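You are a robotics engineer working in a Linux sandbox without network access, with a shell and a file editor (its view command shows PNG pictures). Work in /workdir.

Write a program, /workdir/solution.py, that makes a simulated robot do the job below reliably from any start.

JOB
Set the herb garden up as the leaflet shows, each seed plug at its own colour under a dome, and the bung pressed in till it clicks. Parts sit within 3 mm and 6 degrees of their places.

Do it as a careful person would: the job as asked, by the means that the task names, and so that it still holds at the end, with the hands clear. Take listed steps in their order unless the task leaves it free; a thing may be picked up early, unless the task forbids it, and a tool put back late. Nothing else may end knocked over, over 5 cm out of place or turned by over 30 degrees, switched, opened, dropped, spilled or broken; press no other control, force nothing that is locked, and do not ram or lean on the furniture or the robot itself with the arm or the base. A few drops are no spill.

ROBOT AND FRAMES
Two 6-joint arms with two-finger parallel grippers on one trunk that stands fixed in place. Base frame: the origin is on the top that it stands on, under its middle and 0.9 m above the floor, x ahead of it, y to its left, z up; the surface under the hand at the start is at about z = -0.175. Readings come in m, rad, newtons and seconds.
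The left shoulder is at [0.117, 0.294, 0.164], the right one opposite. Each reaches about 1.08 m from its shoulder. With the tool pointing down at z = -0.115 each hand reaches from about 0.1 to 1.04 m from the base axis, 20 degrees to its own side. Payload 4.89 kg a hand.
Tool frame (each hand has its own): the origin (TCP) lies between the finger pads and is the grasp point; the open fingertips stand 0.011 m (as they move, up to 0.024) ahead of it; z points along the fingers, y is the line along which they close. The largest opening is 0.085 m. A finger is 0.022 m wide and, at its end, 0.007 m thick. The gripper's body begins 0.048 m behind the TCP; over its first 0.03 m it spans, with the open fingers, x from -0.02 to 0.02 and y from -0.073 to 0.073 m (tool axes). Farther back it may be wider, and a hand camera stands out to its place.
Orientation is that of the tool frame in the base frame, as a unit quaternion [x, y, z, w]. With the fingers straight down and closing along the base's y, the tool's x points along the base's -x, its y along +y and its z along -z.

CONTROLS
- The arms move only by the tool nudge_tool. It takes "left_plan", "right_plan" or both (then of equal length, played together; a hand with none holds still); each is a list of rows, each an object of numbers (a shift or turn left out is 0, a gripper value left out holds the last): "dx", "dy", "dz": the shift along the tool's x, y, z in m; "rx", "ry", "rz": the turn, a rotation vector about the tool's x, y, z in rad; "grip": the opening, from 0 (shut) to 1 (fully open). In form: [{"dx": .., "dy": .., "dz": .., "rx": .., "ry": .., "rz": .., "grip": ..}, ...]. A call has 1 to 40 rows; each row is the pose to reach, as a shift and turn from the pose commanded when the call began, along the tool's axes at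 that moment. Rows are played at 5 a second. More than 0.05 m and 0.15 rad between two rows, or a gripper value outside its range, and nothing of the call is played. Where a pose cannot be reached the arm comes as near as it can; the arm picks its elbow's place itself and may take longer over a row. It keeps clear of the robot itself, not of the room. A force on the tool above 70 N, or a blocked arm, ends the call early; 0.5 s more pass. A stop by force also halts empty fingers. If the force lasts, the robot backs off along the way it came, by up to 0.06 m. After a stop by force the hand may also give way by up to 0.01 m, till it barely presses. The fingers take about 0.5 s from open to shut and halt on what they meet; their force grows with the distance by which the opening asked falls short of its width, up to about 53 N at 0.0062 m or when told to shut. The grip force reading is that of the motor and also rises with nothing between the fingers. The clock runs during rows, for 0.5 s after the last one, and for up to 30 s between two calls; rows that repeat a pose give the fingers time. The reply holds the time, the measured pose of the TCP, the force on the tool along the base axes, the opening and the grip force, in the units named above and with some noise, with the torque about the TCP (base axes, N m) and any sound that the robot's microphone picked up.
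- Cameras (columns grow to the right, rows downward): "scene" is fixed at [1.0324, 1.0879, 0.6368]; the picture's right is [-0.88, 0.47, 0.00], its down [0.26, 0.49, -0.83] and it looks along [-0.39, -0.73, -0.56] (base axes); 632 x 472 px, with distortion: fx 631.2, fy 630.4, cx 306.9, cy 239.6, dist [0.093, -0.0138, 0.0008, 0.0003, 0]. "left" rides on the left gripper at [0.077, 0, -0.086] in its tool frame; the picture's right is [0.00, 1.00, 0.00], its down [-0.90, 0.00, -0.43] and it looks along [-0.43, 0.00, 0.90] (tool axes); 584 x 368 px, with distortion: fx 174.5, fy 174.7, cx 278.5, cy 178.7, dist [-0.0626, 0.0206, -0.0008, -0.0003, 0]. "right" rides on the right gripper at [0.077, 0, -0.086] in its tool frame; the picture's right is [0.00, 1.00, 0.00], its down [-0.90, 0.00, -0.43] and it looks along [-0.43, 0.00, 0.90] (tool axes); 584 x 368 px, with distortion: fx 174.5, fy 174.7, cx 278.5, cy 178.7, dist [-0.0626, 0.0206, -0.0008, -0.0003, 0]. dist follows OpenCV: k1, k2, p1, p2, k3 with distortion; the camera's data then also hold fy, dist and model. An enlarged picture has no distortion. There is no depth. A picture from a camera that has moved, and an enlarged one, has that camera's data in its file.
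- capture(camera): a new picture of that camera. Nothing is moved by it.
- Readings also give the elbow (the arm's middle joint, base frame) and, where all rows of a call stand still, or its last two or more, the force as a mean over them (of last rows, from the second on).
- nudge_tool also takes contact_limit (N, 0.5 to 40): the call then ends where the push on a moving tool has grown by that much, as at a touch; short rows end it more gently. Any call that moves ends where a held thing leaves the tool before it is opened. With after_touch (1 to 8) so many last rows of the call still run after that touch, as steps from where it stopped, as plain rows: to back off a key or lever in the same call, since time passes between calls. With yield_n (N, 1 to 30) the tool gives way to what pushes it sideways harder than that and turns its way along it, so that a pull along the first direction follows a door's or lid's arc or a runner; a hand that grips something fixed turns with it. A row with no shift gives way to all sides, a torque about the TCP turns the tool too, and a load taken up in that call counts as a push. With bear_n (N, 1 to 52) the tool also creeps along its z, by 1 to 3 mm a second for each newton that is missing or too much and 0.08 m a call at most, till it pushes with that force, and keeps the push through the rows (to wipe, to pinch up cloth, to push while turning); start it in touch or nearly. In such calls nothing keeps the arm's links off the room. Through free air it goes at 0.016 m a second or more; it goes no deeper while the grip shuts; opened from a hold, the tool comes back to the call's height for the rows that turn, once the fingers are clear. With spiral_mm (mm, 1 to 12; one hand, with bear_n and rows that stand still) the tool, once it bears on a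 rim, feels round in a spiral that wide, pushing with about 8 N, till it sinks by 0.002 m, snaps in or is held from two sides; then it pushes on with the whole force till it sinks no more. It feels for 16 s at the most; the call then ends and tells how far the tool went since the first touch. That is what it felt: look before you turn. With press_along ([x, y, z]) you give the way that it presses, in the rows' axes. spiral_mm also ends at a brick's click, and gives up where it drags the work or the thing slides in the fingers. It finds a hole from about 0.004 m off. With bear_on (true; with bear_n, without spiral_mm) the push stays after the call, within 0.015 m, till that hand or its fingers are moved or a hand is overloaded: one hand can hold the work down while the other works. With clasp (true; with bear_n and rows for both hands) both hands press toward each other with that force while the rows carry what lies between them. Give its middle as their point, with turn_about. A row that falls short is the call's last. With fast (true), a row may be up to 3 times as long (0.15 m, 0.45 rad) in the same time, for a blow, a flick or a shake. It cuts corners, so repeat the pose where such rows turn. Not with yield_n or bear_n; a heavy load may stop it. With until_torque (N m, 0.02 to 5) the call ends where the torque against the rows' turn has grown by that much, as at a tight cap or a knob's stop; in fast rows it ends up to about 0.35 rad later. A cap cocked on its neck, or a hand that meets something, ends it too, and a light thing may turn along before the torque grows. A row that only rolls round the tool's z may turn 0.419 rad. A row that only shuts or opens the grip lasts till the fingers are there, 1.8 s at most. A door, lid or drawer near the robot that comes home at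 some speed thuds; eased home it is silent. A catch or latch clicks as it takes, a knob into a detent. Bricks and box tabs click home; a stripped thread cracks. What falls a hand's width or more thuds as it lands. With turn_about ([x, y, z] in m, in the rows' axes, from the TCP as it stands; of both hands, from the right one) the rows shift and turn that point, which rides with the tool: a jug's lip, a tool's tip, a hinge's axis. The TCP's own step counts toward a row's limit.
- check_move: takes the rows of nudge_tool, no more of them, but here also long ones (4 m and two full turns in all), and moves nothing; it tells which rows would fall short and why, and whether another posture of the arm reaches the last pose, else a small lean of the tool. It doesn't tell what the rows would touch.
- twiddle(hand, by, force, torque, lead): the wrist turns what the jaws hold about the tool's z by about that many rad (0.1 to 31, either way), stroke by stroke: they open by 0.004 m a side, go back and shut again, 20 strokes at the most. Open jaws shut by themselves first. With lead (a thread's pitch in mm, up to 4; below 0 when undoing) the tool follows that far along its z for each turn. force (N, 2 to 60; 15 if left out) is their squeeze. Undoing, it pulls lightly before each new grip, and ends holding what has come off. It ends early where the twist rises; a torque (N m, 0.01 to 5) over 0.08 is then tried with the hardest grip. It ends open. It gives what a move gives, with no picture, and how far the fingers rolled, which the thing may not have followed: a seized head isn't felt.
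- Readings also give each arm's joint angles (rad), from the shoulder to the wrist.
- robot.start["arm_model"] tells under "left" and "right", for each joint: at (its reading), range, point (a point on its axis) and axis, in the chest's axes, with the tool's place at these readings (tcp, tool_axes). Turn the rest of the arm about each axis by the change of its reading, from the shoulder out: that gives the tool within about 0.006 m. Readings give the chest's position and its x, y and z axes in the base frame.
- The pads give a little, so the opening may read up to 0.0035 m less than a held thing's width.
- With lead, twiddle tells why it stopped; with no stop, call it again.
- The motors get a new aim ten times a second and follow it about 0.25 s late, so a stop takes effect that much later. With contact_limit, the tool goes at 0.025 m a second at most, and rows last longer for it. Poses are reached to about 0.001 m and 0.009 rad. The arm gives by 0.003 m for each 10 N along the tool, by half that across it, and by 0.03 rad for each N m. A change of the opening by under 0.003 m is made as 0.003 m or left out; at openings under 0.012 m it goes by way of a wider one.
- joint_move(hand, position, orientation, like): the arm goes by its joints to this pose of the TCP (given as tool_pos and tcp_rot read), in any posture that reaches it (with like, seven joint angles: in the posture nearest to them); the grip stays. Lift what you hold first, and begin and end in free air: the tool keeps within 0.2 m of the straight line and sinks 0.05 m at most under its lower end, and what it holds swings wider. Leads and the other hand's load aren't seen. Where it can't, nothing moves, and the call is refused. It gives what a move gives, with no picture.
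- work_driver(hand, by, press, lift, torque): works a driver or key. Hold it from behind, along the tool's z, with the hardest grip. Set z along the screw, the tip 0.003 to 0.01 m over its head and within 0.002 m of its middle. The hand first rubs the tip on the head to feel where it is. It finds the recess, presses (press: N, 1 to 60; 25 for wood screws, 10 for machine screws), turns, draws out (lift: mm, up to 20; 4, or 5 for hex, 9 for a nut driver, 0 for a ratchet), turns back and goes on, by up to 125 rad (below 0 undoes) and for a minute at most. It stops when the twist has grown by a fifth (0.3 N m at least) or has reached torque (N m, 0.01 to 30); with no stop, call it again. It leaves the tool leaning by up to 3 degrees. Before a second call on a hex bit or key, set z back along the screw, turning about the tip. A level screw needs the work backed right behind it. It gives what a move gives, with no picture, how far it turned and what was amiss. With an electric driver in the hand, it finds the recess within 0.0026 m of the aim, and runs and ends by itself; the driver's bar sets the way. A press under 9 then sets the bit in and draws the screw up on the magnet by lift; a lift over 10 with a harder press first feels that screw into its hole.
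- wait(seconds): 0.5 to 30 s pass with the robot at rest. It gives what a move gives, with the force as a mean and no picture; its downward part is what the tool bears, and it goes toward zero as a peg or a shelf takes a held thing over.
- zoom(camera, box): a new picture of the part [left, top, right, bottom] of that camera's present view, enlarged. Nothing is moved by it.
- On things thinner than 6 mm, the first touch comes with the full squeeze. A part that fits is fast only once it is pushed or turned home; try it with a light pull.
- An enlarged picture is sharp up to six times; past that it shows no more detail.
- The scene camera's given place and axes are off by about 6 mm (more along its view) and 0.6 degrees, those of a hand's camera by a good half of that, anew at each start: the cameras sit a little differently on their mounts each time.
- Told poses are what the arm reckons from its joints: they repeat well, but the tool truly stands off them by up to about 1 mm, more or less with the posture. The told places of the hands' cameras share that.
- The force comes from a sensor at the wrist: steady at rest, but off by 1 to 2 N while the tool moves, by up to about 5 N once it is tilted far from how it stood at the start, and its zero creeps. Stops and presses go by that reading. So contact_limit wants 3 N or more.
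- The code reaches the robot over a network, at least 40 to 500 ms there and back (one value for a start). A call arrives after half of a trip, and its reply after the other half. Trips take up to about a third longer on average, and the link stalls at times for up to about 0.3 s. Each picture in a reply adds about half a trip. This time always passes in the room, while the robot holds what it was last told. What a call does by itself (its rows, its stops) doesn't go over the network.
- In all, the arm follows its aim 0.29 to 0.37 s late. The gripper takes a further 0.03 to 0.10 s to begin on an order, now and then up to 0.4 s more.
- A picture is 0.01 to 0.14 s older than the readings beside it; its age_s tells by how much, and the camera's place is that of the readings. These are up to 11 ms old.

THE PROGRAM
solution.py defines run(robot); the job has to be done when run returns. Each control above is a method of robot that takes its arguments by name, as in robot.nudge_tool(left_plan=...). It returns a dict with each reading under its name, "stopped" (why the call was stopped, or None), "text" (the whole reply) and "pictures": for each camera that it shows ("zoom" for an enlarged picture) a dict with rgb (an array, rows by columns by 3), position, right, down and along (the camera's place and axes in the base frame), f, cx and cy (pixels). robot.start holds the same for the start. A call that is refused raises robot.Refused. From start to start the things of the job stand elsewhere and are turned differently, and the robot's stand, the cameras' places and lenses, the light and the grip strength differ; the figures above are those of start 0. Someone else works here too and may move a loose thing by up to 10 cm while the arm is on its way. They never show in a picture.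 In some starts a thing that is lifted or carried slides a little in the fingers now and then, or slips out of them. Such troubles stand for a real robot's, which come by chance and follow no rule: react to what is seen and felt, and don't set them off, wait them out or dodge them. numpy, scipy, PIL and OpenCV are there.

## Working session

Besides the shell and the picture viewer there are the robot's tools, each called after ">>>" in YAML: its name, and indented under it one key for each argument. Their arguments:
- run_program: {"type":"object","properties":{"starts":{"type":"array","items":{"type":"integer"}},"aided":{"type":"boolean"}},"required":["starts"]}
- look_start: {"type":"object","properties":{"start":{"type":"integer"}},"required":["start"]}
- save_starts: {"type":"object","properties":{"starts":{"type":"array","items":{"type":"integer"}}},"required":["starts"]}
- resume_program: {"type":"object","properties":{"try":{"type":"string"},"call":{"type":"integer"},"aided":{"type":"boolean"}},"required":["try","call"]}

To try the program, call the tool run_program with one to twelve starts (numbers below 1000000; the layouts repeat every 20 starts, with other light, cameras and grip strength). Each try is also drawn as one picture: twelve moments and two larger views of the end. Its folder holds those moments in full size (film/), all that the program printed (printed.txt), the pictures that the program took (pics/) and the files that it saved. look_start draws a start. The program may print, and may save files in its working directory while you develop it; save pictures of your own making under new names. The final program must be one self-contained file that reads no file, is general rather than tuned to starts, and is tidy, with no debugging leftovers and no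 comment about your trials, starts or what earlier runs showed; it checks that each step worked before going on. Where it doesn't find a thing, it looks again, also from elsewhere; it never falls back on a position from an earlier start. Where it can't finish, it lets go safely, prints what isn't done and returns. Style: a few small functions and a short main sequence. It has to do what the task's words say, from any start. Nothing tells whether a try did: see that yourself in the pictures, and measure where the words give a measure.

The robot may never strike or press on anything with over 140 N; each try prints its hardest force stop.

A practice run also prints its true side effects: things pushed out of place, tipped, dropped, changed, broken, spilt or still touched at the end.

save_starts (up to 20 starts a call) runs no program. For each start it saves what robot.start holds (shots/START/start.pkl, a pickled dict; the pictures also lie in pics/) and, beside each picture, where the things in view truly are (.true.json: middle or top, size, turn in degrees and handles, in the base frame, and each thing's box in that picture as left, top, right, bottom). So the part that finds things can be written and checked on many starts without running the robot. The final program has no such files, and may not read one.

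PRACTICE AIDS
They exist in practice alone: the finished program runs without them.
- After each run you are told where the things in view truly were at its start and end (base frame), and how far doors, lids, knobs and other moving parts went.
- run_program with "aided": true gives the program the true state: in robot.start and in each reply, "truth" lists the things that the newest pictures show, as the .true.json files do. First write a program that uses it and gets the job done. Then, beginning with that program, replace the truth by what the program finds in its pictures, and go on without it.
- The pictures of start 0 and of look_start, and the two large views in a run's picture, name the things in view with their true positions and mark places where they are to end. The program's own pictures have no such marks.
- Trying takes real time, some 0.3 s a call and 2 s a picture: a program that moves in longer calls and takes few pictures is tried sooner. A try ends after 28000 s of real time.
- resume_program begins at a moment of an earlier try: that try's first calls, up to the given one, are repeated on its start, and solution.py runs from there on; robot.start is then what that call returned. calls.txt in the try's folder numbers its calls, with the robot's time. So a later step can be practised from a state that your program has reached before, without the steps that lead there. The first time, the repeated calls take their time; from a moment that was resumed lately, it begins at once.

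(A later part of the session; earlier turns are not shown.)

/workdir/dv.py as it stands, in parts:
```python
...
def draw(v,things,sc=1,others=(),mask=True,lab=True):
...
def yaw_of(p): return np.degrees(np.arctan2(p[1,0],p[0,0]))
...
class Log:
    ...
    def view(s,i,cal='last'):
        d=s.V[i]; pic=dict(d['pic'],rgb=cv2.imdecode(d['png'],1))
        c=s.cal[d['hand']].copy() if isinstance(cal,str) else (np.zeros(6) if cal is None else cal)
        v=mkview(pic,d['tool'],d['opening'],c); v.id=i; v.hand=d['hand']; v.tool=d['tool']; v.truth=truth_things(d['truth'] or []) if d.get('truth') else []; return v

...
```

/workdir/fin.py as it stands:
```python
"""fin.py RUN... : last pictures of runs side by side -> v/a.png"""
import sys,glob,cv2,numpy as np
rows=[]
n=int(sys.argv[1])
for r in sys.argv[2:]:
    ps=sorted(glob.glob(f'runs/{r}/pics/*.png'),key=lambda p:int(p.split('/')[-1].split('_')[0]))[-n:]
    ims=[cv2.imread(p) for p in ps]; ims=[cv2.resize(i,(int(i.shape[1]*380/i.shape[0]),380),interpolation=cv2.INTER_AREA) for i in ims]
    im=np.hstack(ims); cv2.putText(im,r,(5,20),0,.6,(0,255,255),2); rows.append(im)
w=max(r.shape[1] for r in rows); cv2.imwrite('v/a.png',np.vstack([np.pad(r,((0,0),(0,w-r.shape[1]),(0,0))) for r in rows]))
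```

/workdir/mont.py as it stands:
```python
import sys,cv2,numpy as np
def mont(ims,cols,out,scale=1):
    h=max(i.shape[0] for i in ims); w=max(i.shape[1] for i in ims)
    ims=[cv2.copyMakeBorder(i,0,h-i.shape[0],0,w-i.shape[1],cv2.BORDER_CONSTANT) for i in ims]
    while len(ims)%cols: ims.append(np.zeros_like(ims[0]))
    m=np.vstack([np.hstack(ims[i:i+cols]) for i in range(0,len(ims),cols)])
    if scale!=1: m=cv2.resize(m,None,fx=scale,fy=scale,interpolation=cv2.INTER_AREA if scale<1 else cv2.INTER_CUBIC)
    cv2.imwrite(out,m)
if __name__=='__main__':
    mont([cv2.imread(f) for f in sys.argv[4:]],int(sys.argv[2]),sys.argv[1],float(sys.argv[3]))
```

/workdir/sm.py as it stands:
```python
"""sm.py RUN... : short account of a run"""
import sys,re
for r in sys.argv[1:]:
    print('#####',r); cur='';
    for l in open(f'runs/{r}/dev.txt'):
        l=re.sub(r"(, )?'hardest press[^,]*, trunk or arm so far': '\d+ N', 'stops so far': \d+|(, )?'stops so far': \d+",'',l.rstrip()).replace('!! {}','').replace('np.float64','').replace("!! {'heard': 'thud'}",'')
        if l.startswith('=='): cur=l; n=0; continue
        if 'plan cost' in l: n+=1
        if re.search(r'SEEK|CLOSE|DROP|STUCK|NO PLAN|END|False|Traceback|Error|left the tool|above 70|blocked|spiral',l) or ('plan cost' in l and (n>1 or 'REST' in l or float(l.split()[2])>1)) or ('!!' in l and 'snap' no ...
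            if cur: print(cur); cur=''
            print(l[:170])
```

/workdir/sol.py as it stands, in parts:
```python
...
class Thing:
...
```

```bash
cd /workdir; cat runs/025_start39/dev.txt | cut -c1-200; python sm.py 025_start38 025_start56 025_start23 | cut -c1-190; python fin.py 1 025_start38 025_start56 025_start23; cp v/a.png v/b.png; python - <<'E'
from dv import *
L=Log('025_start39')
for f in L.fits: print(f['who'],f['kind'],f['views'],(f['pose'][:3,3]*1000).round(),round(yaw_of(f['pose'])),round(f['score'],2))
t=[f for f in L.fits if f['kind']=='tank'][-1]
ims=[]
for i in range(len(L.V)):
    v=L.view(i); v.rgb=v.rgb; ims.append(cv2.resize(draw(v,[Thing('tank',t['pose'])]),(438,276)))
while len(ims)%3: ims.append(0*ims[0])
cv2.imwrite('v/a.png',np.vstack([np.hstack(ims[k:k+3]) for k in range(0,len(ims),3)]))
E
```

```text
  fit true_camera tank [6, 7, 8, 9] (551.8 45.4 -175.3) y-86 t0.0 s0.23 moved [2.1 -0.9 0.2] [0.0 0.0 0.2] cal [-1.0 3.5 2.4 1.9 -0.7 -0.8]
END t 87 tank (551.8 45.4 -175.3) y-86 t0.0
##### 025_start38
== lamp (0, 0, 125) cpu 148 call 443
END t 1032 tank (553.6 -41.7 -174.8) y154 t0.0
##### 025_start56
== cup (0, 24, -24) cpu 72 call 115
  SEEK 0 cup [28, 29] [410.0 396.5 -150.1] t1 0.81 | [412.3 397.4 -148.6] t16 0.65
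    CLOSE 1 cup [30, 31] [409.9 396.4 -149.5] t1 0.77 | [410.1 396.4 -149.5] t1 0.76
  plan cost 0.02 left (409.6 396.3 -170.1) y103 t0.9 tool [410.5 396.4 -113.1] y13 l1 of 4
  sits cup True in tank (0.5 23.6 38.0) y0 t0.0
== red (0, 0, 3) cpu 133 call 252
  #271 t639 left bear_n=10 spiral_mm=3 [652.8 9.1 -68.6] F [-2.8 0.5 9.4] open 14.4 15.6  !! {'the left tool went since the first touch': [0.0016, 0.0016, -0.0034]}
== bung (100, -38, 0) cpu 176 call 426
  SEEK 2 bung [79, 80] [693.1 -343.7 -164.3] t0 0.60 | [692.3 -343.5 -163.1] t26 0.48
    CLOSE 3 bung [81, 82] [692.5 -342.8 -165.5] t95 0.45 | [692.4 -342.9 -165.3] t96 0.42
  plan cost 1.79 right (681.4 -342.0 -164.6) y-171 t94.6 tool [694.4 -343.0 -148.5] y-4 l-0 of 1 REST [431.6 -202.1 -143.4] y-45 l-5
  SEEK 4 bung [84, 85] [431.8 -203.3 -161.2] t91 0.37 | [431.8 -204.3 -159.7] t160 0.33
    CLOSE 5 bung [86, 87] [431.9 -202.6 -160.5] t94 0.42 | [431.8 -202.5 -161.0] t94 0.42
  plan cost 0.96 right (424.2 -194.6 -159.6) y137 t94.3 tool [444.2 -215.2 -145.3] y-46 l46 of 1 REST [430.4 -278.2 -143.9] y90 l-49
  SEEK 6 bung [89, 90] [430.0 -261.5 -160.1] t1 0.78 | [429.9 -261.4 -160.1] t1 0.77
    CLOSE 7 bung [91, 92] [430.0 -261.0 -160.3] t1 0.69 | [430.0 -261.0 -160.3] t1 0.69
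  plan cost 0.10 right (430.0 -260.9 -171.5) y-0 t0.6 tool [430.0 -261.3 -134.3] y0 l-0 of 1
  sits bung True in tank (99.8 -38.4 62.0) y0 t0.0
== lamp (0, 0, 125) cpu 271 call 534
END t 1322 tank (557.6 26.9 -175.7) y-26 t0.0
##### 025_start23
== lamp (0, 0, 125) cpu 143 call 448
END t 1076 tank (574.9 3.7 -174.7) y4 t0.0
find leaflet [0, 1, 2, 3, 4, 5] [ 347.  250. -184.] 90 0.53
find tank [0, 1, 2, 3, 4, 5] [ 550.   46. -175.] -86 0.43
true_camera tank [6, 7, 8, 9] [ 552.   45. -175.] -86 0.23
```

View /workdir/v/a.png

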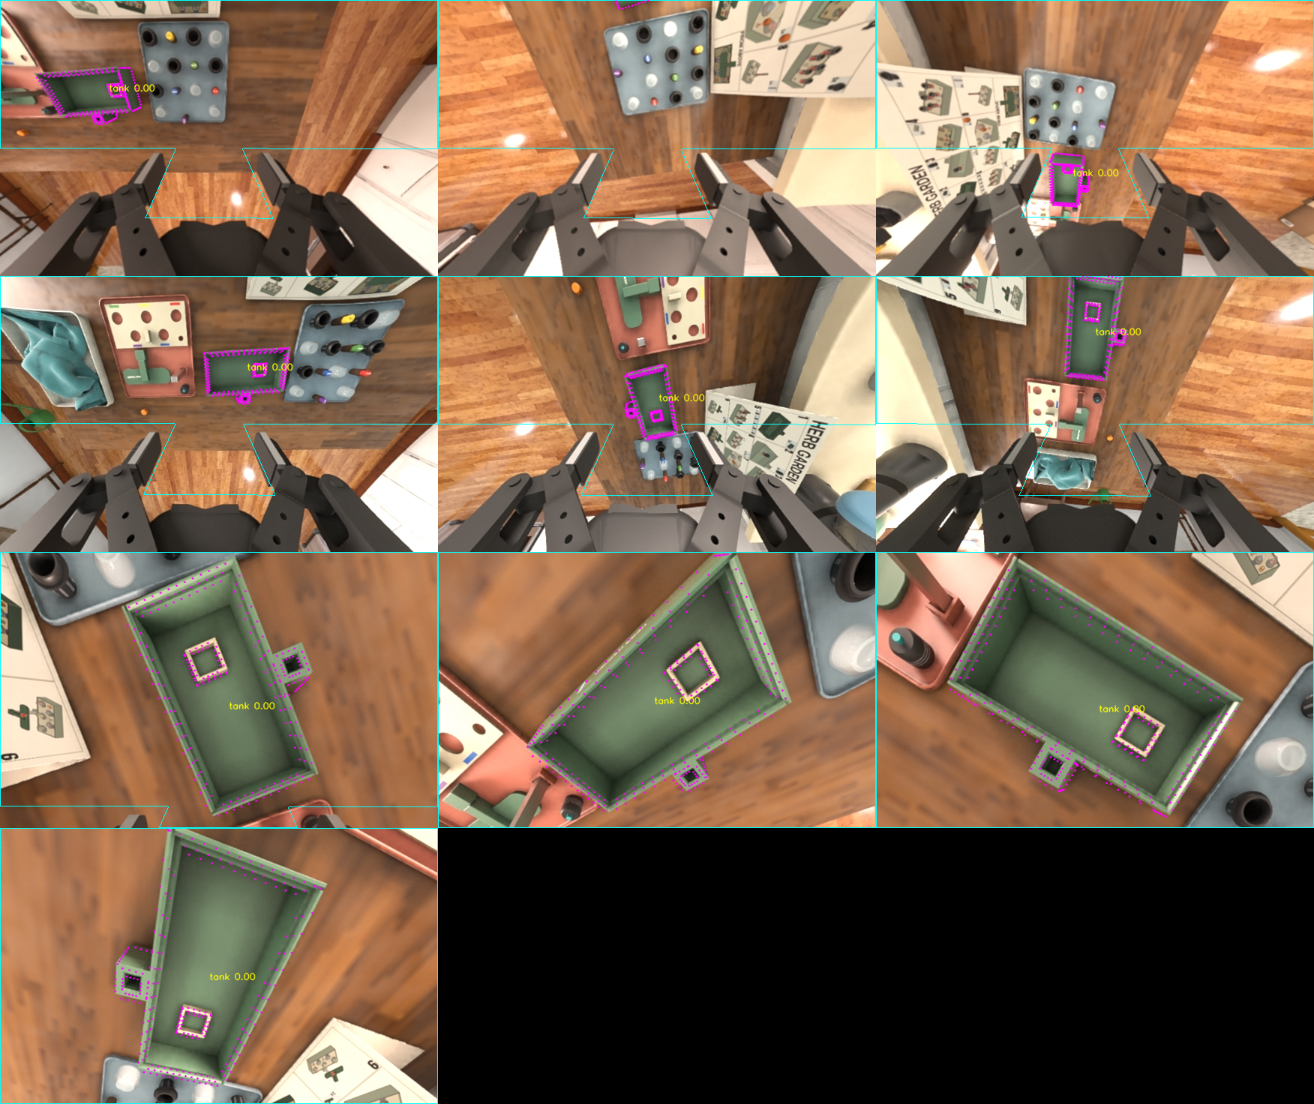

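View /workdir/v/b.png

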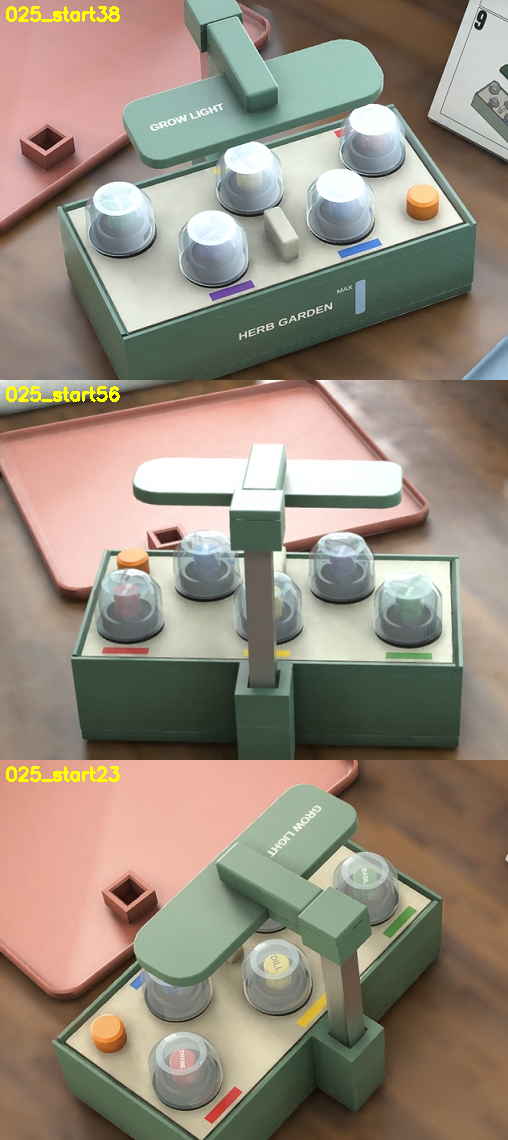

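```bash
cd /workdir && ls && wc -l src/*.py && cat src/a_kit.py
```

```text
armtest.py
b2.py
b3.py
bm.py
build.sh
bv.py
c1.py
cal1.pkl
ch.py
dev.py
dry.py
dv.py
ed.py
exp.py
explore_base.py
fake.py
fin.py
geo.py
inject.py
m1.py
m2.py
m3.py
m4.py
m5.py
m6.py
m7.py
mont.py
pics
runs
short.py
shots
sm.py
sol.py
sol_old.py
solution.py
src
src_bak_022
start0
t1.py
t10.py
t11.py
t12.py
t13.py
t14.py
t15.py
t16.py
t17.py
t18.py
t19.py
t2.py
t20.py
t21.py
t22.py
t23.py
t24.py
t25.py
t3.py
t4.py
t5.py
t6.py
t9.py
v
  244 src/a_kit.py
  372 src/b_sight.py
  187 src/c_arm.py
  328 src/d_job.py
  491 src/e_main.py
 1622 total
"""Sets up the herb garden: pump, deck, net cups, seed plugs, domes, bung, post and lamp.

Every part is found by fitting its outline to pictures of the hand cameras. It is measured
again in the fingers, eased into its place by touch and then checked by sight.
Lengths are in metres, except in the tables of shapes, which are in millimetres.
"""
from collections import Counter
from contextlib import suppress
from copy import copy
from dataclasses import dataclass
from itertools import permutations, product

import cv2
import numpy as np
from scipy.ndimage import maximum_filter
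from scipy.spatial.transform import Rotation

MM = 0.001
PI = np.pi
UP = np.array([0., 0, 1])


class Stuck(Exception):
    """The job cannot go on."""


class Slipped(Exception):
    """A part has left the fingers; the arguments are the poses from which it may have fallen."""


# ---------------------------------------------------------------- frames

def frame(place=(0, 0, 0), turn=(0, 0, 0)):
    """The 4x4 frame with this origin and this rotation vector."""
    result = np.eye(4)
    result[:3, :3] = cv2.Rodrigues(np.array(turn, float))[0]
    result[:3, 3] = place
    return result


def spin(yaw):
    return frame(turn=(0, 0, yaw))


def raised(pose, height):
    return frame((0, 0, height)) @ pose


def carry(pose, points):
    return np.asarray(points) @ pose[:3, :3].T + pose[:3, 3]


def turn_of(pose):
    return Rotation.from_matrix(pose[:3, :3]).as_rotvec()


def gap(pose, other):
    return np.linalg.norm(pose[:3, 3] - other[:3, 3])


def unit(vectors):
    return vectors / (np.linalg.norm(vectors, axis=-1, keepdims=True) + 1e-12)


def wrap(angle):
    return (angle + PI) % (2 * PI) - PI


inverse = np.linalg.inv


# ---------------------------------------------------------------- the kit

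# hue, its tolerance (degrees), least and most saturation, least and most brightness
COLOURS = {
    'sage': (142, 38, .12, .5, .15, 1), 'cream': (0, 360, 0, .28, .45, 1),
    'black': (0, 360, 0, .6, 0, .2), 'dark': (0, 360, 0, .8, 0, .55),
    'teal': (184, 16, .25, 1, .4, 1), 'orange': (33, 14, .48, 1, .62, 1),
    'green': (112, 20, .28, 1, .35, 1), 'yellow': (52, 12, .42, 1, .55, 1),
    'red': (2, 12, .58, 1, .45, 1), 'purple': (272, 24, .28, 1, .3, 1),
    'blue': (219, 11, .45, 1, .4, 1), 'pale': (0, 360, 0, .3, .3, 1),
    'any': (0, 360, 0, 1, 0, 1),
}
SEEDS = ('green', 'yellow', 'red', 'purple', 'blue')
KIT = ('pump', 'deck', *['cup'] * 5, *SEEDS, *['dome'] * 5, 'bung', 'post', 'lamp')


def block(colour, width, depth, z0, z1, x=0, y=0, corner=0, wall=0):
    """An upright prism: a rectangle grown by a radius that may change from z0 to z1."""
    return [x, y, width / 2 - corner, depth / 2 - corner, corner, corner, z0, z1, wall], colour


def cone(colour, r0, r1, z0, z1, x=0, y=0, wall=0):
    return [x, y, 0, 0, r0, r1, z0, z1, wall], colour


def outline(x, y, half_x, half_y, radius, z):
    """Points with tangents round a rounded rectangle."""
    rows = []
    for k, (out, half) in enumerate([(half_x, half_y), (half_y, half_x)] * 2):
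        normal, along = np.exp(.5j * PI * k), np.exp(.5j * PI * (k + 1))
        count = int(np.clip(half / (5 * MM), 4, 14))
        for s in np.linspace(-half, half, count + 2)[1:-1] if half else ():
            rows.append((normal * (out + radius) + along * s, along))
        count = 4 if half_x or radius < 6 * MM else 8
        for a in np.exp(.5j * PI * (np.arange(count) + .5) / count) if radius > 0 else ():
            rows.append((normal * (out + radius * a) + along * half, along * a))
    return np.array([[x + p.real, y + p.imag, z, t.real, t.imag, 0] for p, t in rows])


def line(start, end, pitch):
    start, end = np.array(start), np.array(end)
    length = np.linalg.norm(end - start)
    steps = np.linspace(0, 1, int(np.clip(length / pitch, 3, 16)) + 2)[1:-1, None]
    return np.hstack([start + steps * (end - start), 0 * steps + (end - start) / length])


class Shape:
    """A part as a list of prisms. Flat ones are marks and holes."""

    def __init__(self, *pieces, turns=0, lean=0):
        self.prisms = np.array([piece[0] for piece in pieces], float) * MM
        self.colours = [list(COLOURS).index(piece[1]) for piece in pieces]
        self.solids = self.prisms[self.prisms[:, 7] > self.prisms[:, 6]]
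        self.turns = turns      # ways round in which it looks the same; 0 for a round part
        self.stance = frame(turn=(lean, 0, 0))
        self.rims = np.vstack([self.tinted(rim, k) for k, p in enumerate(self.prisms) for rim in self.edges_of(*p)])
        self.rims = self.rims[np.unique(self.rims[:, :3].round(5), axis=0, return_index=True)[1]]
        self.crown = np.array([carry(spin(k), (.7 * self.prisms[-1, 5], 0, self.prisms[-1, 7])) for k in range(6)])
        self.radius = np.hypot(*self.rims[:, :2].T).max()
        self.pitch = np.clip(self.radius / 12, 2 * MM, 10 * MM)
        self.middle = (self.rims[:, :3].min(0) + self.rims[:, :3].max(0)) / 2
        self.span = np.linalg.norm(self.rims[:, :3] - self.middle, axis=1).max()

    @staticmethod
    def edges_of(x, y, half_x, half_y, r0, r1, z0, z1, _):
        yield outline(x, y, half_x, half_y, r0, z0)
        yield outline(x, y, half_x, half_y, r1, z1)
        for a, b in product((x - half_x, x + half_x), (y - half_y, y + half_y)) if z1 > z0 and not r0 else ():
            yield line((a, b, z0), (a, b, z1), 8 * MM)

    def tinted(self, edge, prism):
        return np.c_[edge, np.full(len(edge), self.colours[prism])]

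    def edges(self, eye):
        """Rows of point, tangent and colour: the rims, and the flanks of round pieces as the eye sees them."""
        rows = [self.rims]
        for k, (x, y, half_x, _, r0, r1, z0, z1, _) in enumerate(self.prisms):
            if half_x or z1 - z0 < 5 * MM:
                continue
            sight = complex(eye[0] - x, eye[1] - y)
            cosine = (r0 + (r1 - r0) * (eye[2] - z0) / (z1 - z0)) / max(abs(sight), 1e-6)
            for side in (-1, 1) if abs(cosine) < 1 else ():
                u = sight / abs(sight) * np.exp(1j * side * np.arccos(cosine))
                rows.append(self.tinted(line((x + r0 * u.real, y + r0 * u.imag, z0),
                                             (x + r1 * u.real, y + r1 * u.imag, z1), 3 * MM), k))
        return np.vstack(rows)

    def distance(self, points):
        """From each point to the solid; below zero inside it."""
        x, y, half_x, half_y, r0, r1, z0, z1, wall = self.solids.T
        px, py, pz = (points[..., k, None] for k in range(3))
        dx, dy = abs(px - x) - half_x, abs(py - y) - half_y
        side = np.hypot(np.maximum(dx, 0), np.maximum(dy, 0)) + np.minimum(np.maximum(dx, dy), 0)
        side -= r0 + (r1 - r0) * np.clip((pz - z0) / (z1 - z0), 0, 1)
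        side = np.where(wall > 0, abs(side + wall / 2) - wall / 2, side)
        end = np.maximum(z0 - pz, pz - z1)
        return (np.hypot(np.maximum(side, 0), np.maximum(end, 0)) + np.minimum(np.maximum(side, end), 0)).min(-1)


HOLES = [(-92, 24), (0, 24), (92, 24), (-46, -26), (46, -26)]
MARKS = [(x, 54 * np.sign(y)) for x, y in HOLES]
BUNG_HOLE, CRADLE, SOCKET = (100, -38), (-60, 0), (0, 83)

SHAPES = {
    'tank': Shape(block('sage', 252, 132, 0, 70, wall=2), block('sage', 241.6, 121.6, 67, 67),
                  block('sage', 234, 114, 62, 62), block('sage', 34, 34, 0, 70, *SOCKET, wall=7.15),
                  block('sage', 19.3, 19.3, 70, 70, *SOCKET), block('cream', 42, 42, 13, 22, *CRADLE, wall=2),
                  block('cream', 33.4, 33.4, 20.6, 20.6, *CRADLE), turns=1),
    'deck': Shape(block('cream', 240, 120, 0, 6), block('cream', 11, 33, 6, 25.5, 0, -29),
                  cone('cream', 7.7, 7.7, 6, 6, *BUNG_HOLE), *[cone('cream', 16.5, 16.5, 6, 6, *h) for h in HOLES],
                  *[block('cream', 30, 7, 6, 6, *m) for m in MARKS], turns=1),
    'lamp': Shape(block('sage', 30, 30, 0, 20.5), block('sage', 30, 30, 20.5, 26),
                  block('sage', 21.5, 69, 9, 25, 0, -49.5), block('sage', 16.4, 16.4, 0, 0),
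                  block('cream', 150, 40, 0, 0, 0, -72), block('sage', 170, 55, 0, 9, 0, -72, corner=20.5), turns=1),
    'post': Shape(block('any', 16, 16, 0, 142.7), block('pale', 11.8, 11.8, 145.5, 145.5), turns=4),
    'leaflet': Shape(block('pale', 420, 300, -1, 0, 0, 156), turns=1, lean=1.035),
    'lee': Shape(block('any', 480, 400, -10, 25, 0, 200), turns=1),     # the ground that the leaflet hides
    'obstacle': Shape(cone('any', 60, 60, -400, 0)),                    # something unseen that a hand has met
    'pump': Shape(cone('dark', 14.7, 16, 0, 2), cone('dark', 16, 16, 2, 32), cone('dark', 16, 13, 32, 36),
                  *[cone('dark', 16.1, 16.1, z, z) for z in (12.3, 16.4, 20.5)], cone('teal', 4, 4, 36, 43)),
    'cup': Shape(cone('dark', 12.5, 15, 0, 31), cone('dark', 22.4, 22.4, 31.5, 32.5),
                 cone('dark', 18.7, 18.7, 32.5, 38.5), cone('dark', 18.7, 16.9, 38.5, 41.3),
                 cone('black', 14.6, 14.6, 41.3, 41.3)),
    'dome': Shape(cone('pale', 22.3, 22.3, 0, 19), cone('pale', 22.3, 15.9, 19, 32.3),
                  cone('pale', 11.8, 11.8, 32.3, 32.3)),
    'bung': Shape(cone('orange', 7.4, 7.4, 0, 6), cone('orange', 11, 11, 6, 19.5), cone('orange', 11, 9.1, 19.5, 22.3)),
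    **{seed: Shape(cone('dark', 9.7, 12.3, 0, 36), cone(seed, 8.5, 8.5, 36, 53.1), cone(seed, 8.5, 7.6, 53.1, 54.4))
       for seed in SEEDS},
}


@dataclass(eq=False)
class Thing:
    kind: str
    pose: np.ndarray
    score: float = 0
    sought: bool = False    # whether it has been searched for with its tilt left free

    @property
    def shape(self):
        return SHAPES[self.kind]

    @property
    def middle(self):
        return carry(self.pose, self.shape.middle)

    @property
    def tilt(self):
        return np.arccos(np.clip(self.pose[2, 2], -1, 1))

    @property
    def is_distinct(self):
        """Whether it was seen clearly enough to count. Straight edges of any kind are easily taken for a post."""
        return self.score > (.5 if self.kind == 'post' else .33)

    def points(self):
        return carry(self.pose, self.shape.rims[:, :3])

    def distance(self, points):
        return self.shape.distance(carry(inverse(self.pose), points))

    def hides(self, points, sight, spread):
        """Which of the rising lines of sight from these points pass through the thing or close by it."""
        heights = self.points()[:, 2]
        enter, leave = (np.clip((z - points[:, 2:]) / np.maximum(sight[:, 2:], .05), MM, .3)
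                        for z in (heights.min(), heights.max()))
        steps = enter + (leave - enter) * np.linspace(0, 1, 24) ** 2
        return (self.distance(points[:, None] + sight[:, None] * steps[..., None]) < spread * steps - .15 * MM).any(1)

    def overlaps(self, other):
        """Whether this thing's axis runs into the other."""
        axis = carry(self.pose, np.linspace(.1, .9, 7)[:, None] * UP * self.shape.rims[:, 2].max())
        return other.distance(axis).min() < 2 * MM
```

```bash
cd /workdir && cat src/b_sight.py
```

```text
# ---------------------------------------------------------------- sight

# likely errors: shift along x, y, z, turn about x, y, z, size, and squeeze along y
STANDING = np.array([20 * MM, 20 * MM, 3 * MM, 0, 0, .2, 0, 0])
LOOSE = np.array([20 * MM, 20 * MM, 3 * MM, 0, 0, .2, .02, 0])
LYING = np.array([20 * MM, 20 * MM, .7 * MM, 0, 0, .2, .02, 0])
FALLEN = np.array([20 * MM, 20 * MM, 20 * MM, .3, .3, .3, 0, 0])
SEATED = np.array([4 * MM, 4 * MM, 0, 0, 0, .02, 0, 0])
PLACED = np.array([2 * MM, 2 * MM, 2 * MM, .03, .03, .03, .01, 0])
IN_HAND = np.array([1.5 * MM, .5 * MM, 3 * MM, .01, .06, .01, .03, .1])
MOUNTING = np.array([4 * MM, 4 * MM, 8 * MM, .008, .008, .008])


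def finger_reach(opening):
    """How far the fingertips stand ahead of the TCP."""
    return np.interp(opening / MM, (0, 13, 26, 43, 60, 85), (24.1, 24.6, 23.9, 22.4, 19.3, 11.1)) * MM


def grain(image, floor):
    """Per pixel, the doubled direction of the edge's normal as a complex number; its size is near 1 on a clear edge."""
    x, y = cv2.Sobel(image, -1, 1, 0, scale=1 / 8), cv2.Sobel(image, -1, 0, 1, scale=1 / 8)
    xx, yy, xy = (cv2.GaussianBlur(cv2.transform(term, np.ones((1, 3))), (0, 0), .9) for term in (x * x, y * y, x * y))
    return (xx - yy + 2j * xy) / (xx + yy + floor)


class View:
    """A picture of a hand camera. The correction to its told frame is shared by all its pictures."""

    def __init__(self, picture, tool, opening, correction):
        self.told = np.eye(4)
        self.told[:3] = np.transpose([picture[key] for key in ('right', 'down', 'along', 'position')])
        self.correction = correction
        self.focus = np.array([picture['f'], picture.get('fy', picture['f'])])
        self.centre = np.array([picture['cx'], picture['cy']])
        self.bend = picture.get('dist', np.zeros(5))
        rgb = np.asarray(picture['rgb'], np.float32) / 255
        self.size = np.array(rgb.shape[1::-1])
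        self.image = cv2.GaussianBlur(np.sqrt(rgb) * 255, (0, 0), .8)
        self.hsv = cv2.cvtColor(cv2.GaussianBlur(rgb, (0, 0), .8), cv2.COLOR_RGB2HSV)
        self.clear = self.past_fingers(inverse(tool) @ self.told, opening)
        hue, saturation, value = self.hsv.transpose(2, 0, 1)
        self.masks = np.dstack([(abs((hue - h + 180) % 360 - 180) <= spread) & (s0 <= saturation) & (saturation <= s1)
                                & (v0 <= value) & (value <= v1 + .01)
                                for h, spread, s0, s1, v0, v1 in COLOURS.values()])
        self.near = cv2.dilate(self.masks.astype(np.uint8), np.ones((5, 5), np.uint8))
        self.grain = grain(self.image, 4)

    def past_fingers(self, mount, opening):
        """The pixels whose line of sight passes the gripper."""
        u, v = np.meshgrid(*map(np.arange, self.size))
        rays = np.dstack([(np.dstack([u, v]) - self.centre) / self.focus, np.ones(u.shape)]) @ mount[:3, :3].T
        length = (mount[0, 3] - 15 * MM) / np.maximum(-rays[..., 0], 1e-6)
        y, z = 1.4 * length * rays[..., 1], mount[2, 3] + length * rays[..., 2]
        return (z > finger_reach(opening) + 3 * MM) | ((abs(y) < opening / 2) & (z > -48 * MM))

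    def plain(self):
        """The same picture with colours left out of account, which glare and shade would spoil."""
        view = copy(self)
        view.near = np.ones_like(self.near)
        return view

    def without(self, things):
        """The same picture with the edges of these things struck out."""
        struck = np.zeros(self.clear.shape, np.uint8)
        for thing in things:
            points, tangents, _ = self.facing(thing, [other for other in things if other is not thing])
            ends = self.project(points[:, None] + tangents[:, None] * np.array([[-1], [1]]) * thing.shape.pitch)
            cv2.polylines(struck, np.int32(np.clip(ends, -1e4, 1e4).round()), False, 1, 4)
        view = copy(self)
        view.near = self.near * (1 - struck)[..., None]
        return view

    @property
    def pose(self):
        return self.told @ frame(self.correction[:3], self.correction[3:])

    def project(self, points):
        local = carry(inverse(self.pose), points)
        flat = local[..., :2] / np.maximum(local[..., 2:], MM)
        if self.bend[0]:
            k1, k2, p1, p2, _ = self.bend
            square = (flat ** 2).sum(-1, keepdims=True)
            flat = flat * (1 + k1 * square + k2 * square ** 2 + 2 * (flat @ (p2, p1))[..., None]) + square * (p2, p1)
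        return flat * self.focus + self.centre

    def read(self, pixels):
        """The index of these pixels and whether each shows the room."""
        inside = np.clip(pixels, 2, self.size - 3)
        u, v = np.moveaxis(np.rint(inside).astype(int), -1, 0)
        return (v, u), self.clear[v, u] & (inside == pixels).all(-1)

    def sample(self, layers, points):
        index, seen = self.read(self.project(points))
        return layers[index], seen

    def pixel(self, point):
        """The size of a pixel at this point."""
        return max(carry(inverse(self.pose), point)[2], .05) / self.focus[0]

    def facing(self, thing, others=()):
        """Points, tangents and colours of the edges that face the camera."""
        eye = self.pose[:3, 3]
        rows = thing.shape.edges(carry(inverse(thing.pose), eye))
        points = carry(thing.pose, rows[:, :3])
        sight = unit(eye - points)
        free = ~np.any([other.hides(points, sight, .03 * (other is not thing)) for other in (thing, *others)], axis=0)
        return points[free], rows[free, 3:6] @ thing.pose[:3, :3].T, rows[free, 6].astype(int)

    def normals(self, points, tangents):
        along = self.project(points + 1e-4 * tangents) - self.project(points)
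        return np.exp(1j * np.arctan2(along[:, 0], -along[:, 1]))

    def edges(self, thing, others=()):
        """The same, with the normals in the picture in place of the tangents."""
        points, tangents, colours = self.facing(thing, others)
        return points, self.normals(points, tangents), colours

    def telling(self, thing, others=()):
        """Points, tangents, colours and weights of edges; the outline counts most, and all directions count alike."""
        points, tangents, colours = self.facing(thing, others)
        sight = unit(points - self.pose[:3, 3])
        across = np.cross(sight, tangents)
        aside = unit(across)
        depths = np.linspace(-1, 1, 21)[:, None, None] * thing.shape.span * sight
        outer = np.any([thing.distance(points + side * aside + depths).min(0) > 0 for side in (-MM, MM)], axis=0)
        weights = np.where(outer, 1, .4) * (across ** 2).sum(1)
        weights /= (abs(aside @ aside.T) > .85) @ weights + 8
        return points, tangents, colours, weights

    def evidence(self, pixels, normals, colours):
        """How clearly each pixel shows an edge of that direction and colour, and whether it is in view."""
        index, seen = self.read(pixels)
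        return (self.grain[index] / normals ** 2).real * self.near[(*index, colours)] * seen, seen

    def match(self, thing, width, others):
        """Shifts the thing's edges as a whole onto the picture's, then pairs each point with an edge near it."""
        points, normals, colours = self.edges(thing, others)
        pixels = self.project(points)
        width = np.clip(width / self.pixel(thing.pose[:3, 3]), 1.5, 60)
        if width > 3 and len(points):
            spokes = pixels - pixels.mean(0)
            spokes /= np.linalg.norm(spokes, axis=1).max() + 1
            ranges = [np.linspace(-1, 1, 2 * min(int(width / 1.5), most) + 1) for most in (12, 12, 3)]
            moves = np.array(list(product(*ranges)))
            trials = pixels + width * (moves[:, None, :2] + .6 * moves[:, None, 2:] * spokes)
            scores = self.evidence(trials[:, ::2], normals[::2], colours[::2])[0].sum(1)
            pixels, width = trials[np.argmax(scores * (1 - .1 * (moves ** 2).sum(1)))], max(3, width / 3)
        seen = self.read(pixels)[1]
        points, pixels, normals = points[seen], pixels[seen], normals[seen]
        steps = np.arange(-np.ceil(width) - 1, np.ceil(width) + 1.1, .5)
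        probes = (pixels @ (1, 1j))[:, None] + normals[:, None] * (steps[:, None] + (-1.5j, 0, 1.5j)).ravel()
        if not len(points):
            return points, pixels, pixels, np.zeros(0)
        profile = cv2.remap(self.image, np.float32(probes.real), np.float32(probes.imag), cv2.INTER_LINEAR,
                            borderMode=cv2.BORDER_REPLICATE).reshape(len(points), -1, 3, 3).mean(2)
        slope, steps = np.linalg.norm(profile[:, 2:] - profile[:, :-2], axis=2), steps[1:-1]
        best = np.clip(np.argmax(slope * np.exp(-.7 * (steps / width) ** 2), axis=1), 1, len(steps) - 2)
        before, peak, after = (slope[np.arange(len(points)), best + k] for k in (-1, 0, 1))
        offset = steps[best] + .5 * np.clip(.5 * (before - after) / np.minimum(before - 2 * peak + after, -1e-6), -1, 1)
        normals = np.c_[normals.real, normals.imag]
        weights = peak ** 2 / (peak ** 2 + 25) * (peak >= np.maximum(before, after))
        return carry(inverse(thing.pose), points), pixels + offset[:, None] * normals, normals, weights


def judge(thing, views, others=(), doubt=.15):
    """How well the pictures show the thing, from 0 to 1. The doubt counts against one that is mostly out of view."""
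    total = np.zeros(2)
    for view in views:
        points, normals, colours = view.edges(thing, others)
        count = max(len(points), .3 * len(thing.shape.rims))
        total += np.sum(view.evidence(view.project(points), normals, colours), axis=1) / count
    return total[0] / (total[1] + doubt * len(views))


def all_round(thing, views, others):
    """Like judge, but less easily taken in by clutter."""
    total = np.zeros(2)
    for view in views:
        points, tangents, colours, weights = view.telling(thing, others)
        evidence, seen = view.evidence(view.project(points), view.normals(points, tangents), colours)
        total += np.array([evidence, seen * (.3 + .7 * view.sample(view.near[..., -1], points)[0])]) @ weights
    return total[0] / (total[1] + .3 * len(views))


def crowned(shape, views, places):
    """For a round part that stands at these places, the share of the pictures that show the colour of its top."""
    if shape.turns:
        return 1
    shown, seen = np.swapaxes([view.sample(view.near[..., shape.colours[-1]], places[..., None, :] + shape.crown)
                               for view in views], 0, 1)
    return np.minimum(2 * (shown * seen).mean(-1), 1).sum(0) / np.maximum(seen.any(-1).sum(0), 1)


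def tip_shown(thing, view, others):
    """For a part with a coloured tip, how far the picture has that colour at the tip and nowhere else."""
    shape, scale = thing.shape, view.pixel(thing.middle)
    tip = thing.points()[shape.rims[:, 6] == shape.colours[-1]]
    pixels = np.argwhere(view.masks[..., shape.colours[-1]] & view.clear)[:, ::-1]
    pixels = pixels[np.linalg.norm(pixels - view.project(thing.middle), axis=1) * scale < 1.4 * shape.span]
    if len(pixels) * scale ** 2 < (3 * MM) ** 2:
        return np.sum(view.facing(thing, others)[2] == shape.colours[-1]) < .3 * len(tip)
    reach = np.linalg.norm(tip - tip.mean(0), axis=1).max() + 2 * MM
    return np.mean(np.linalg.norm(pixels - view.project(tip.mean(0)), axis=1) * scale < reach)


def fit(thing, views, widths, freedom, others=(), pivot=None, camera=None):
    """Moves the thing onto its edges, which are sought within ever smaller widths (mm).

    Freedom holds its likely errors about the pivot. A camera's correction, if given, is fitted along with it.
    """
    first = thing.pose
    pivot = frame(first[:3, 3]) if pivot is None else pivot
    scale = np.r_[freedom, [] if camera is None else MOUNTING]
    scale[5] *= thing.shape.turns > 0 or abs(first[2, 2]) < .9
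    state = np.r_[np.zeros(8), [] if camera is None else camera / MOUNTING]

    def apply(change):
        size = np.diag(1 + change[6] * np.array([1, 1, 1, 0]) - (0, change[7], 0, 0))
        thing.pose = pivot @ frame(change[:3], change[3:6]) @ size @ inverse(pivot) @ first
        if camera is not None:
            camera[:] = change[8:]

    def misfit(state):
        apply(state * scale)
        return np.concatenate([((view.project(carry(thing.pose, points)) - pixels) * normals).sum(1)
                               for view, (points, pixels, normals, _) in zip(views, pairs)])

    for width in widths:
        pairs = [view.match(thing, width * MM, others) for view in views]
        strength = np.concatenate([pair[3] for pair in pairs])
        slack = np.concatenate([np.full(len(pair[3]), max(.6, .15 * width * MM / view.pixel(first[:3, 3])))
                                for view, pair in zip(views, pairs)])
        slopes = np.transpose([misfit(state + step) - misfit(state) for step in 1e-3 * np.eye(len(state))]) / 1e-3
        for _ in range(5):
            error = misfit(state)
            weighted = slopes.T * strength / (slack ** 2 + error ** 2) / 4
            state = state - np.linalg.solve(weighted @ slopes + np.eye(len(state)), weighted @ error + state)
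        apply(state * scale)
    thing.score = judge(thing, views, others)
    state[6:8] = 0
    apply(state * scale)
    return thing


def ground(centre, reach, step, height):
    """A square grid of points at one height."""
    x, y = np.meshgrid(*[np.arange(c - reach, c + reach + step / 2, step) for c in centre[:2]])
    return np.dstack([x, y, np.full(x.shape, height)])


def around(centre, reach):
    """The corners of a level square."""
    return ground(centre, reach, 2 * reach, centre[2]).reshape(-1, 3)


def table_height(views, guess):
    """The height at which the pictures agree best."""
    def agreement(height):
        grid = ground(np.mean([view.pose[:3, 3] for view in views], axis=0), .55, 5 * MM, height)
        total = count = 0
        for view in views:
            colour, seen = view.sample(cv2.GaussianBlur(view.image, (0, 0), 1), grid)
            detail = colour - cv2.GaussianBlur(colour, (0, 0), 2)
            total = total + detail / (np.linalg.norm(detail, axis=2, keepdims=True) + 2) * seen[..., None]
            count = count + (np.linalg.norm(detail, axis=2) / (np.linalg.norm(detail, axis=2) + 2) * seen) ** 2
        return ((total ** 2).sum() - count.sum()) / count.sum()
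    return max(guess + np.arange(-.2, .2, 5 * MM), key=agreement)


def patchiness(views, spot):
    """How much the colour varies round a spot on the table; it is low where there is no rim and no part."""
    samples = [view.sample(view.image, ground(spot, .03, .005, spot[2])) for view in views]
    return min((np.linalg.norm(colour.std((0, 1))) for colour, seen in samples if seen.all()), default=np.inf)


def edge_map(views, grid, colour):
    """The grain of the level plane through the grid, beside one colour, as a mean over the pictures."""
    total, count = 0, .3 * np.sqrt(len(views))
    for view in views:
        pixels = np.float32(view.project(grid))
        seen = view.read(pixels)[1]
        if seen.any():
            stretch = np.median(np.linalg.norm(np.gradient(pixels, axis=0), axis=2)[seen])
            image = cv2.GaussianBlur(view.image, (0, 0), stretch / 2)
            near = cv2.blur(np.float32(view.near[..., colour]), (int(2 * stretch) | 1,) * 2)
            plane = cv2.remap(image, pixels, None, cv2.INTER_LINEAR, borderMode=cv2.BORDER_REPLICATE)
            total = total + grain(plane, 12) * (cv2.remap(near, pixels, None, cv2.INTER_NEAREST) > .1) * seen
            count = count + seen
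    return np.complex64(total / count * np.ones(grid.shape[:2]))


def correlate(field, offsets, tangents, weights=1):
    """For each cell of an edge map, the support for edges at these offsets from it."""
    cells, along = np.rint(offsets[:, :2]).astype(int), tangents[:, :2] @ (1, 1j)
    half = abs(cells).max(initial=0)
    kernel = np.zeros((2 * half + 1,) * 2, np.complex64)
    np.add.at(kernel, (cells[:, 1] + half, cells[:, 0] + half), -weights * np.exp(2j * np.angle(along)))
    return sum(cv2.filter2D(part(field).copy(), -1, part(kernel).copy(), borderType=cv2.BORDER_CONSTANT)
               for part in (np.real, np.imag))


def find(kind, views, level, count, centre=(.45, 0), reach=.8):
    """Candidates for things of one kind that stand on the level, the likeliest first."""
    shape = SHAPES[kind]
    step = np.clip(shape.radius / 24, 2 * MM, 9 * MM)
    model = Thing(kind, shape.stance)
    points, tangents = model.points(), shape.rims[:, 3:6] @ shape.stance[:3, :3].T
    heights = np.round(points[:, 2] / (2 * step)) * 2 * step
    usable = (abs(tangents[:, 2]) < .1) & (model.distance(points + 2 * MM * UP) > .5 * MM)
    yaws = np.arange(0, 2 * PI / shape.turns, 1.3 * step / shape.radius) if shape.turns else [0]
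    grid = ground(centre, reach, step, level)
    scores = np.zeros((len(yaws), *grid.shape[:2]), np.float32)
    for height, colour in set(zip(heights[usable], shape.rims[usable, 6])):
        group = usable & (heights == height) & (shape.rims[:, 6] == colour)
        field = edge_map(views, grid + (0, 0, points[group, 2].mean()), int(colour))
        for score, yaw in zip(scores, yaws):
            score += correlate(field, carry(spin(yaw), points[group]) / step, carry(spin(yaw), tangents[group]))
    scores /= usable.sum()
    likely = scores.max(0) > .1
    scores[:, likely] *= crowned(shape, views, grid[likely])
    peaks = np.argwhere((scores == maximum_filter(scores, (min(len(yaws), 15), 7, 7), mode='wrap')) & (scores > .1))
    found = [Thing(kind, frame(grid[row, column], (0, 0, yaws[turn])) @ shape.stance)
             for turn, row, column in peaks[np.argsort(-scores[tuple(peaks.T)])[:count]]]
    for thing in found:
        fit(thing, views, max(shape.radius / MM, 20) / np.array([6, 12, 24, 48, 80]), STANDING)
        thing.score *= crowned(shape, views, thing.pose[:3, 3])
    return sorted(found, key=lambda thing: -thing.score)


def tumbles(kind, step):
    """The ways in which a part may lie after a fall."""
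    shape = SHAPES[kind]
    angle = 3 * max(step, 1.7 * MM) / shape.span
    tilts = {'post': (PI / 2, 1.3, 1, 0), 'deck': (0,), 'lamp': (0, PI)}
    for tilt in tilts.get(kind, np.linspace(0, PI, int(PI / angle) + 1)):
        count = int(2 * PI / angle * (1 if shape.turns else np.sin(tilt))) + 1
        for yaw in np.arange(count) * 2 * PI / count:
            yield spin(yaw) @ frame(turn=(0, tilt, 0)) @ frame(-shape.middle)


def find_fallen(kind, view, centre, reach, count):
    """Rough candidates for a part that lies in any way on the level of the centre."""
    shape, eye = SHAPES[kind], view.pose[:3, 3]
    step = 3 * MM if shape.turns else np.clip(reach / 70, 1.2 * MM, 2.2 * MM)
    middle = centre + min(shape.radius, .015) * UP
    grid = ground(middle, reach + shape.span, step, middle[2])
    fields = {colour: edge_map([view], grid, colour) for colour in set(shape.colours)}

    def flat(points):
        return eye + (points - eye) * (middle[2] - eye[2]) / (points[..., 2:] - eye[2])

    def laid(turn, point):
        """The part turned so, resting on the level, with its middle on the line of sight to the point."""
        height = centre[2] - Thing(kind, turn).points()[:, 2].min()
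        return Thing(kind, frame(eye + (point - eye) * (height - eye[2]) / (point[2] - eye[2])) @ turn)

    turns, scores = list(tumbles(kind, step)), []
    for turn in turns:
        points, tangents, colours, weights = view.telling(laid(turn, middle))
        offsets, tangents = (flat(points) - middle) / step, flat(points + 1e-4 * tangents) - flat(points)
        scores.append(sum(correlate(field, *(rows[colours == colour] for rows in (offsets, tangents, weights)))
                          for colour, field in fields.items()) / (weights.sum() + .4))
    scores = np.array(scores) * (np.linalg.norm(grid - middle, axis=2) < reach * 1.2)
    axes, found = np.array(turns)[:, :3, 0 if shape.turns == 1 else 2], []
    while len(found) < count and scores.max() > .1:
        turn, row, column = np.unravel_index(scores.argmax(), scores.shape)
        found.append(laid(turns[turn], grid[row, column]))
        alike = axes @ axes[turn] > (.8 if reach < .1 else -2)
        scores[alike, max(row - 5, 0):row + 6, max(column - 5, 0):column + 6] = 0
    return found
```

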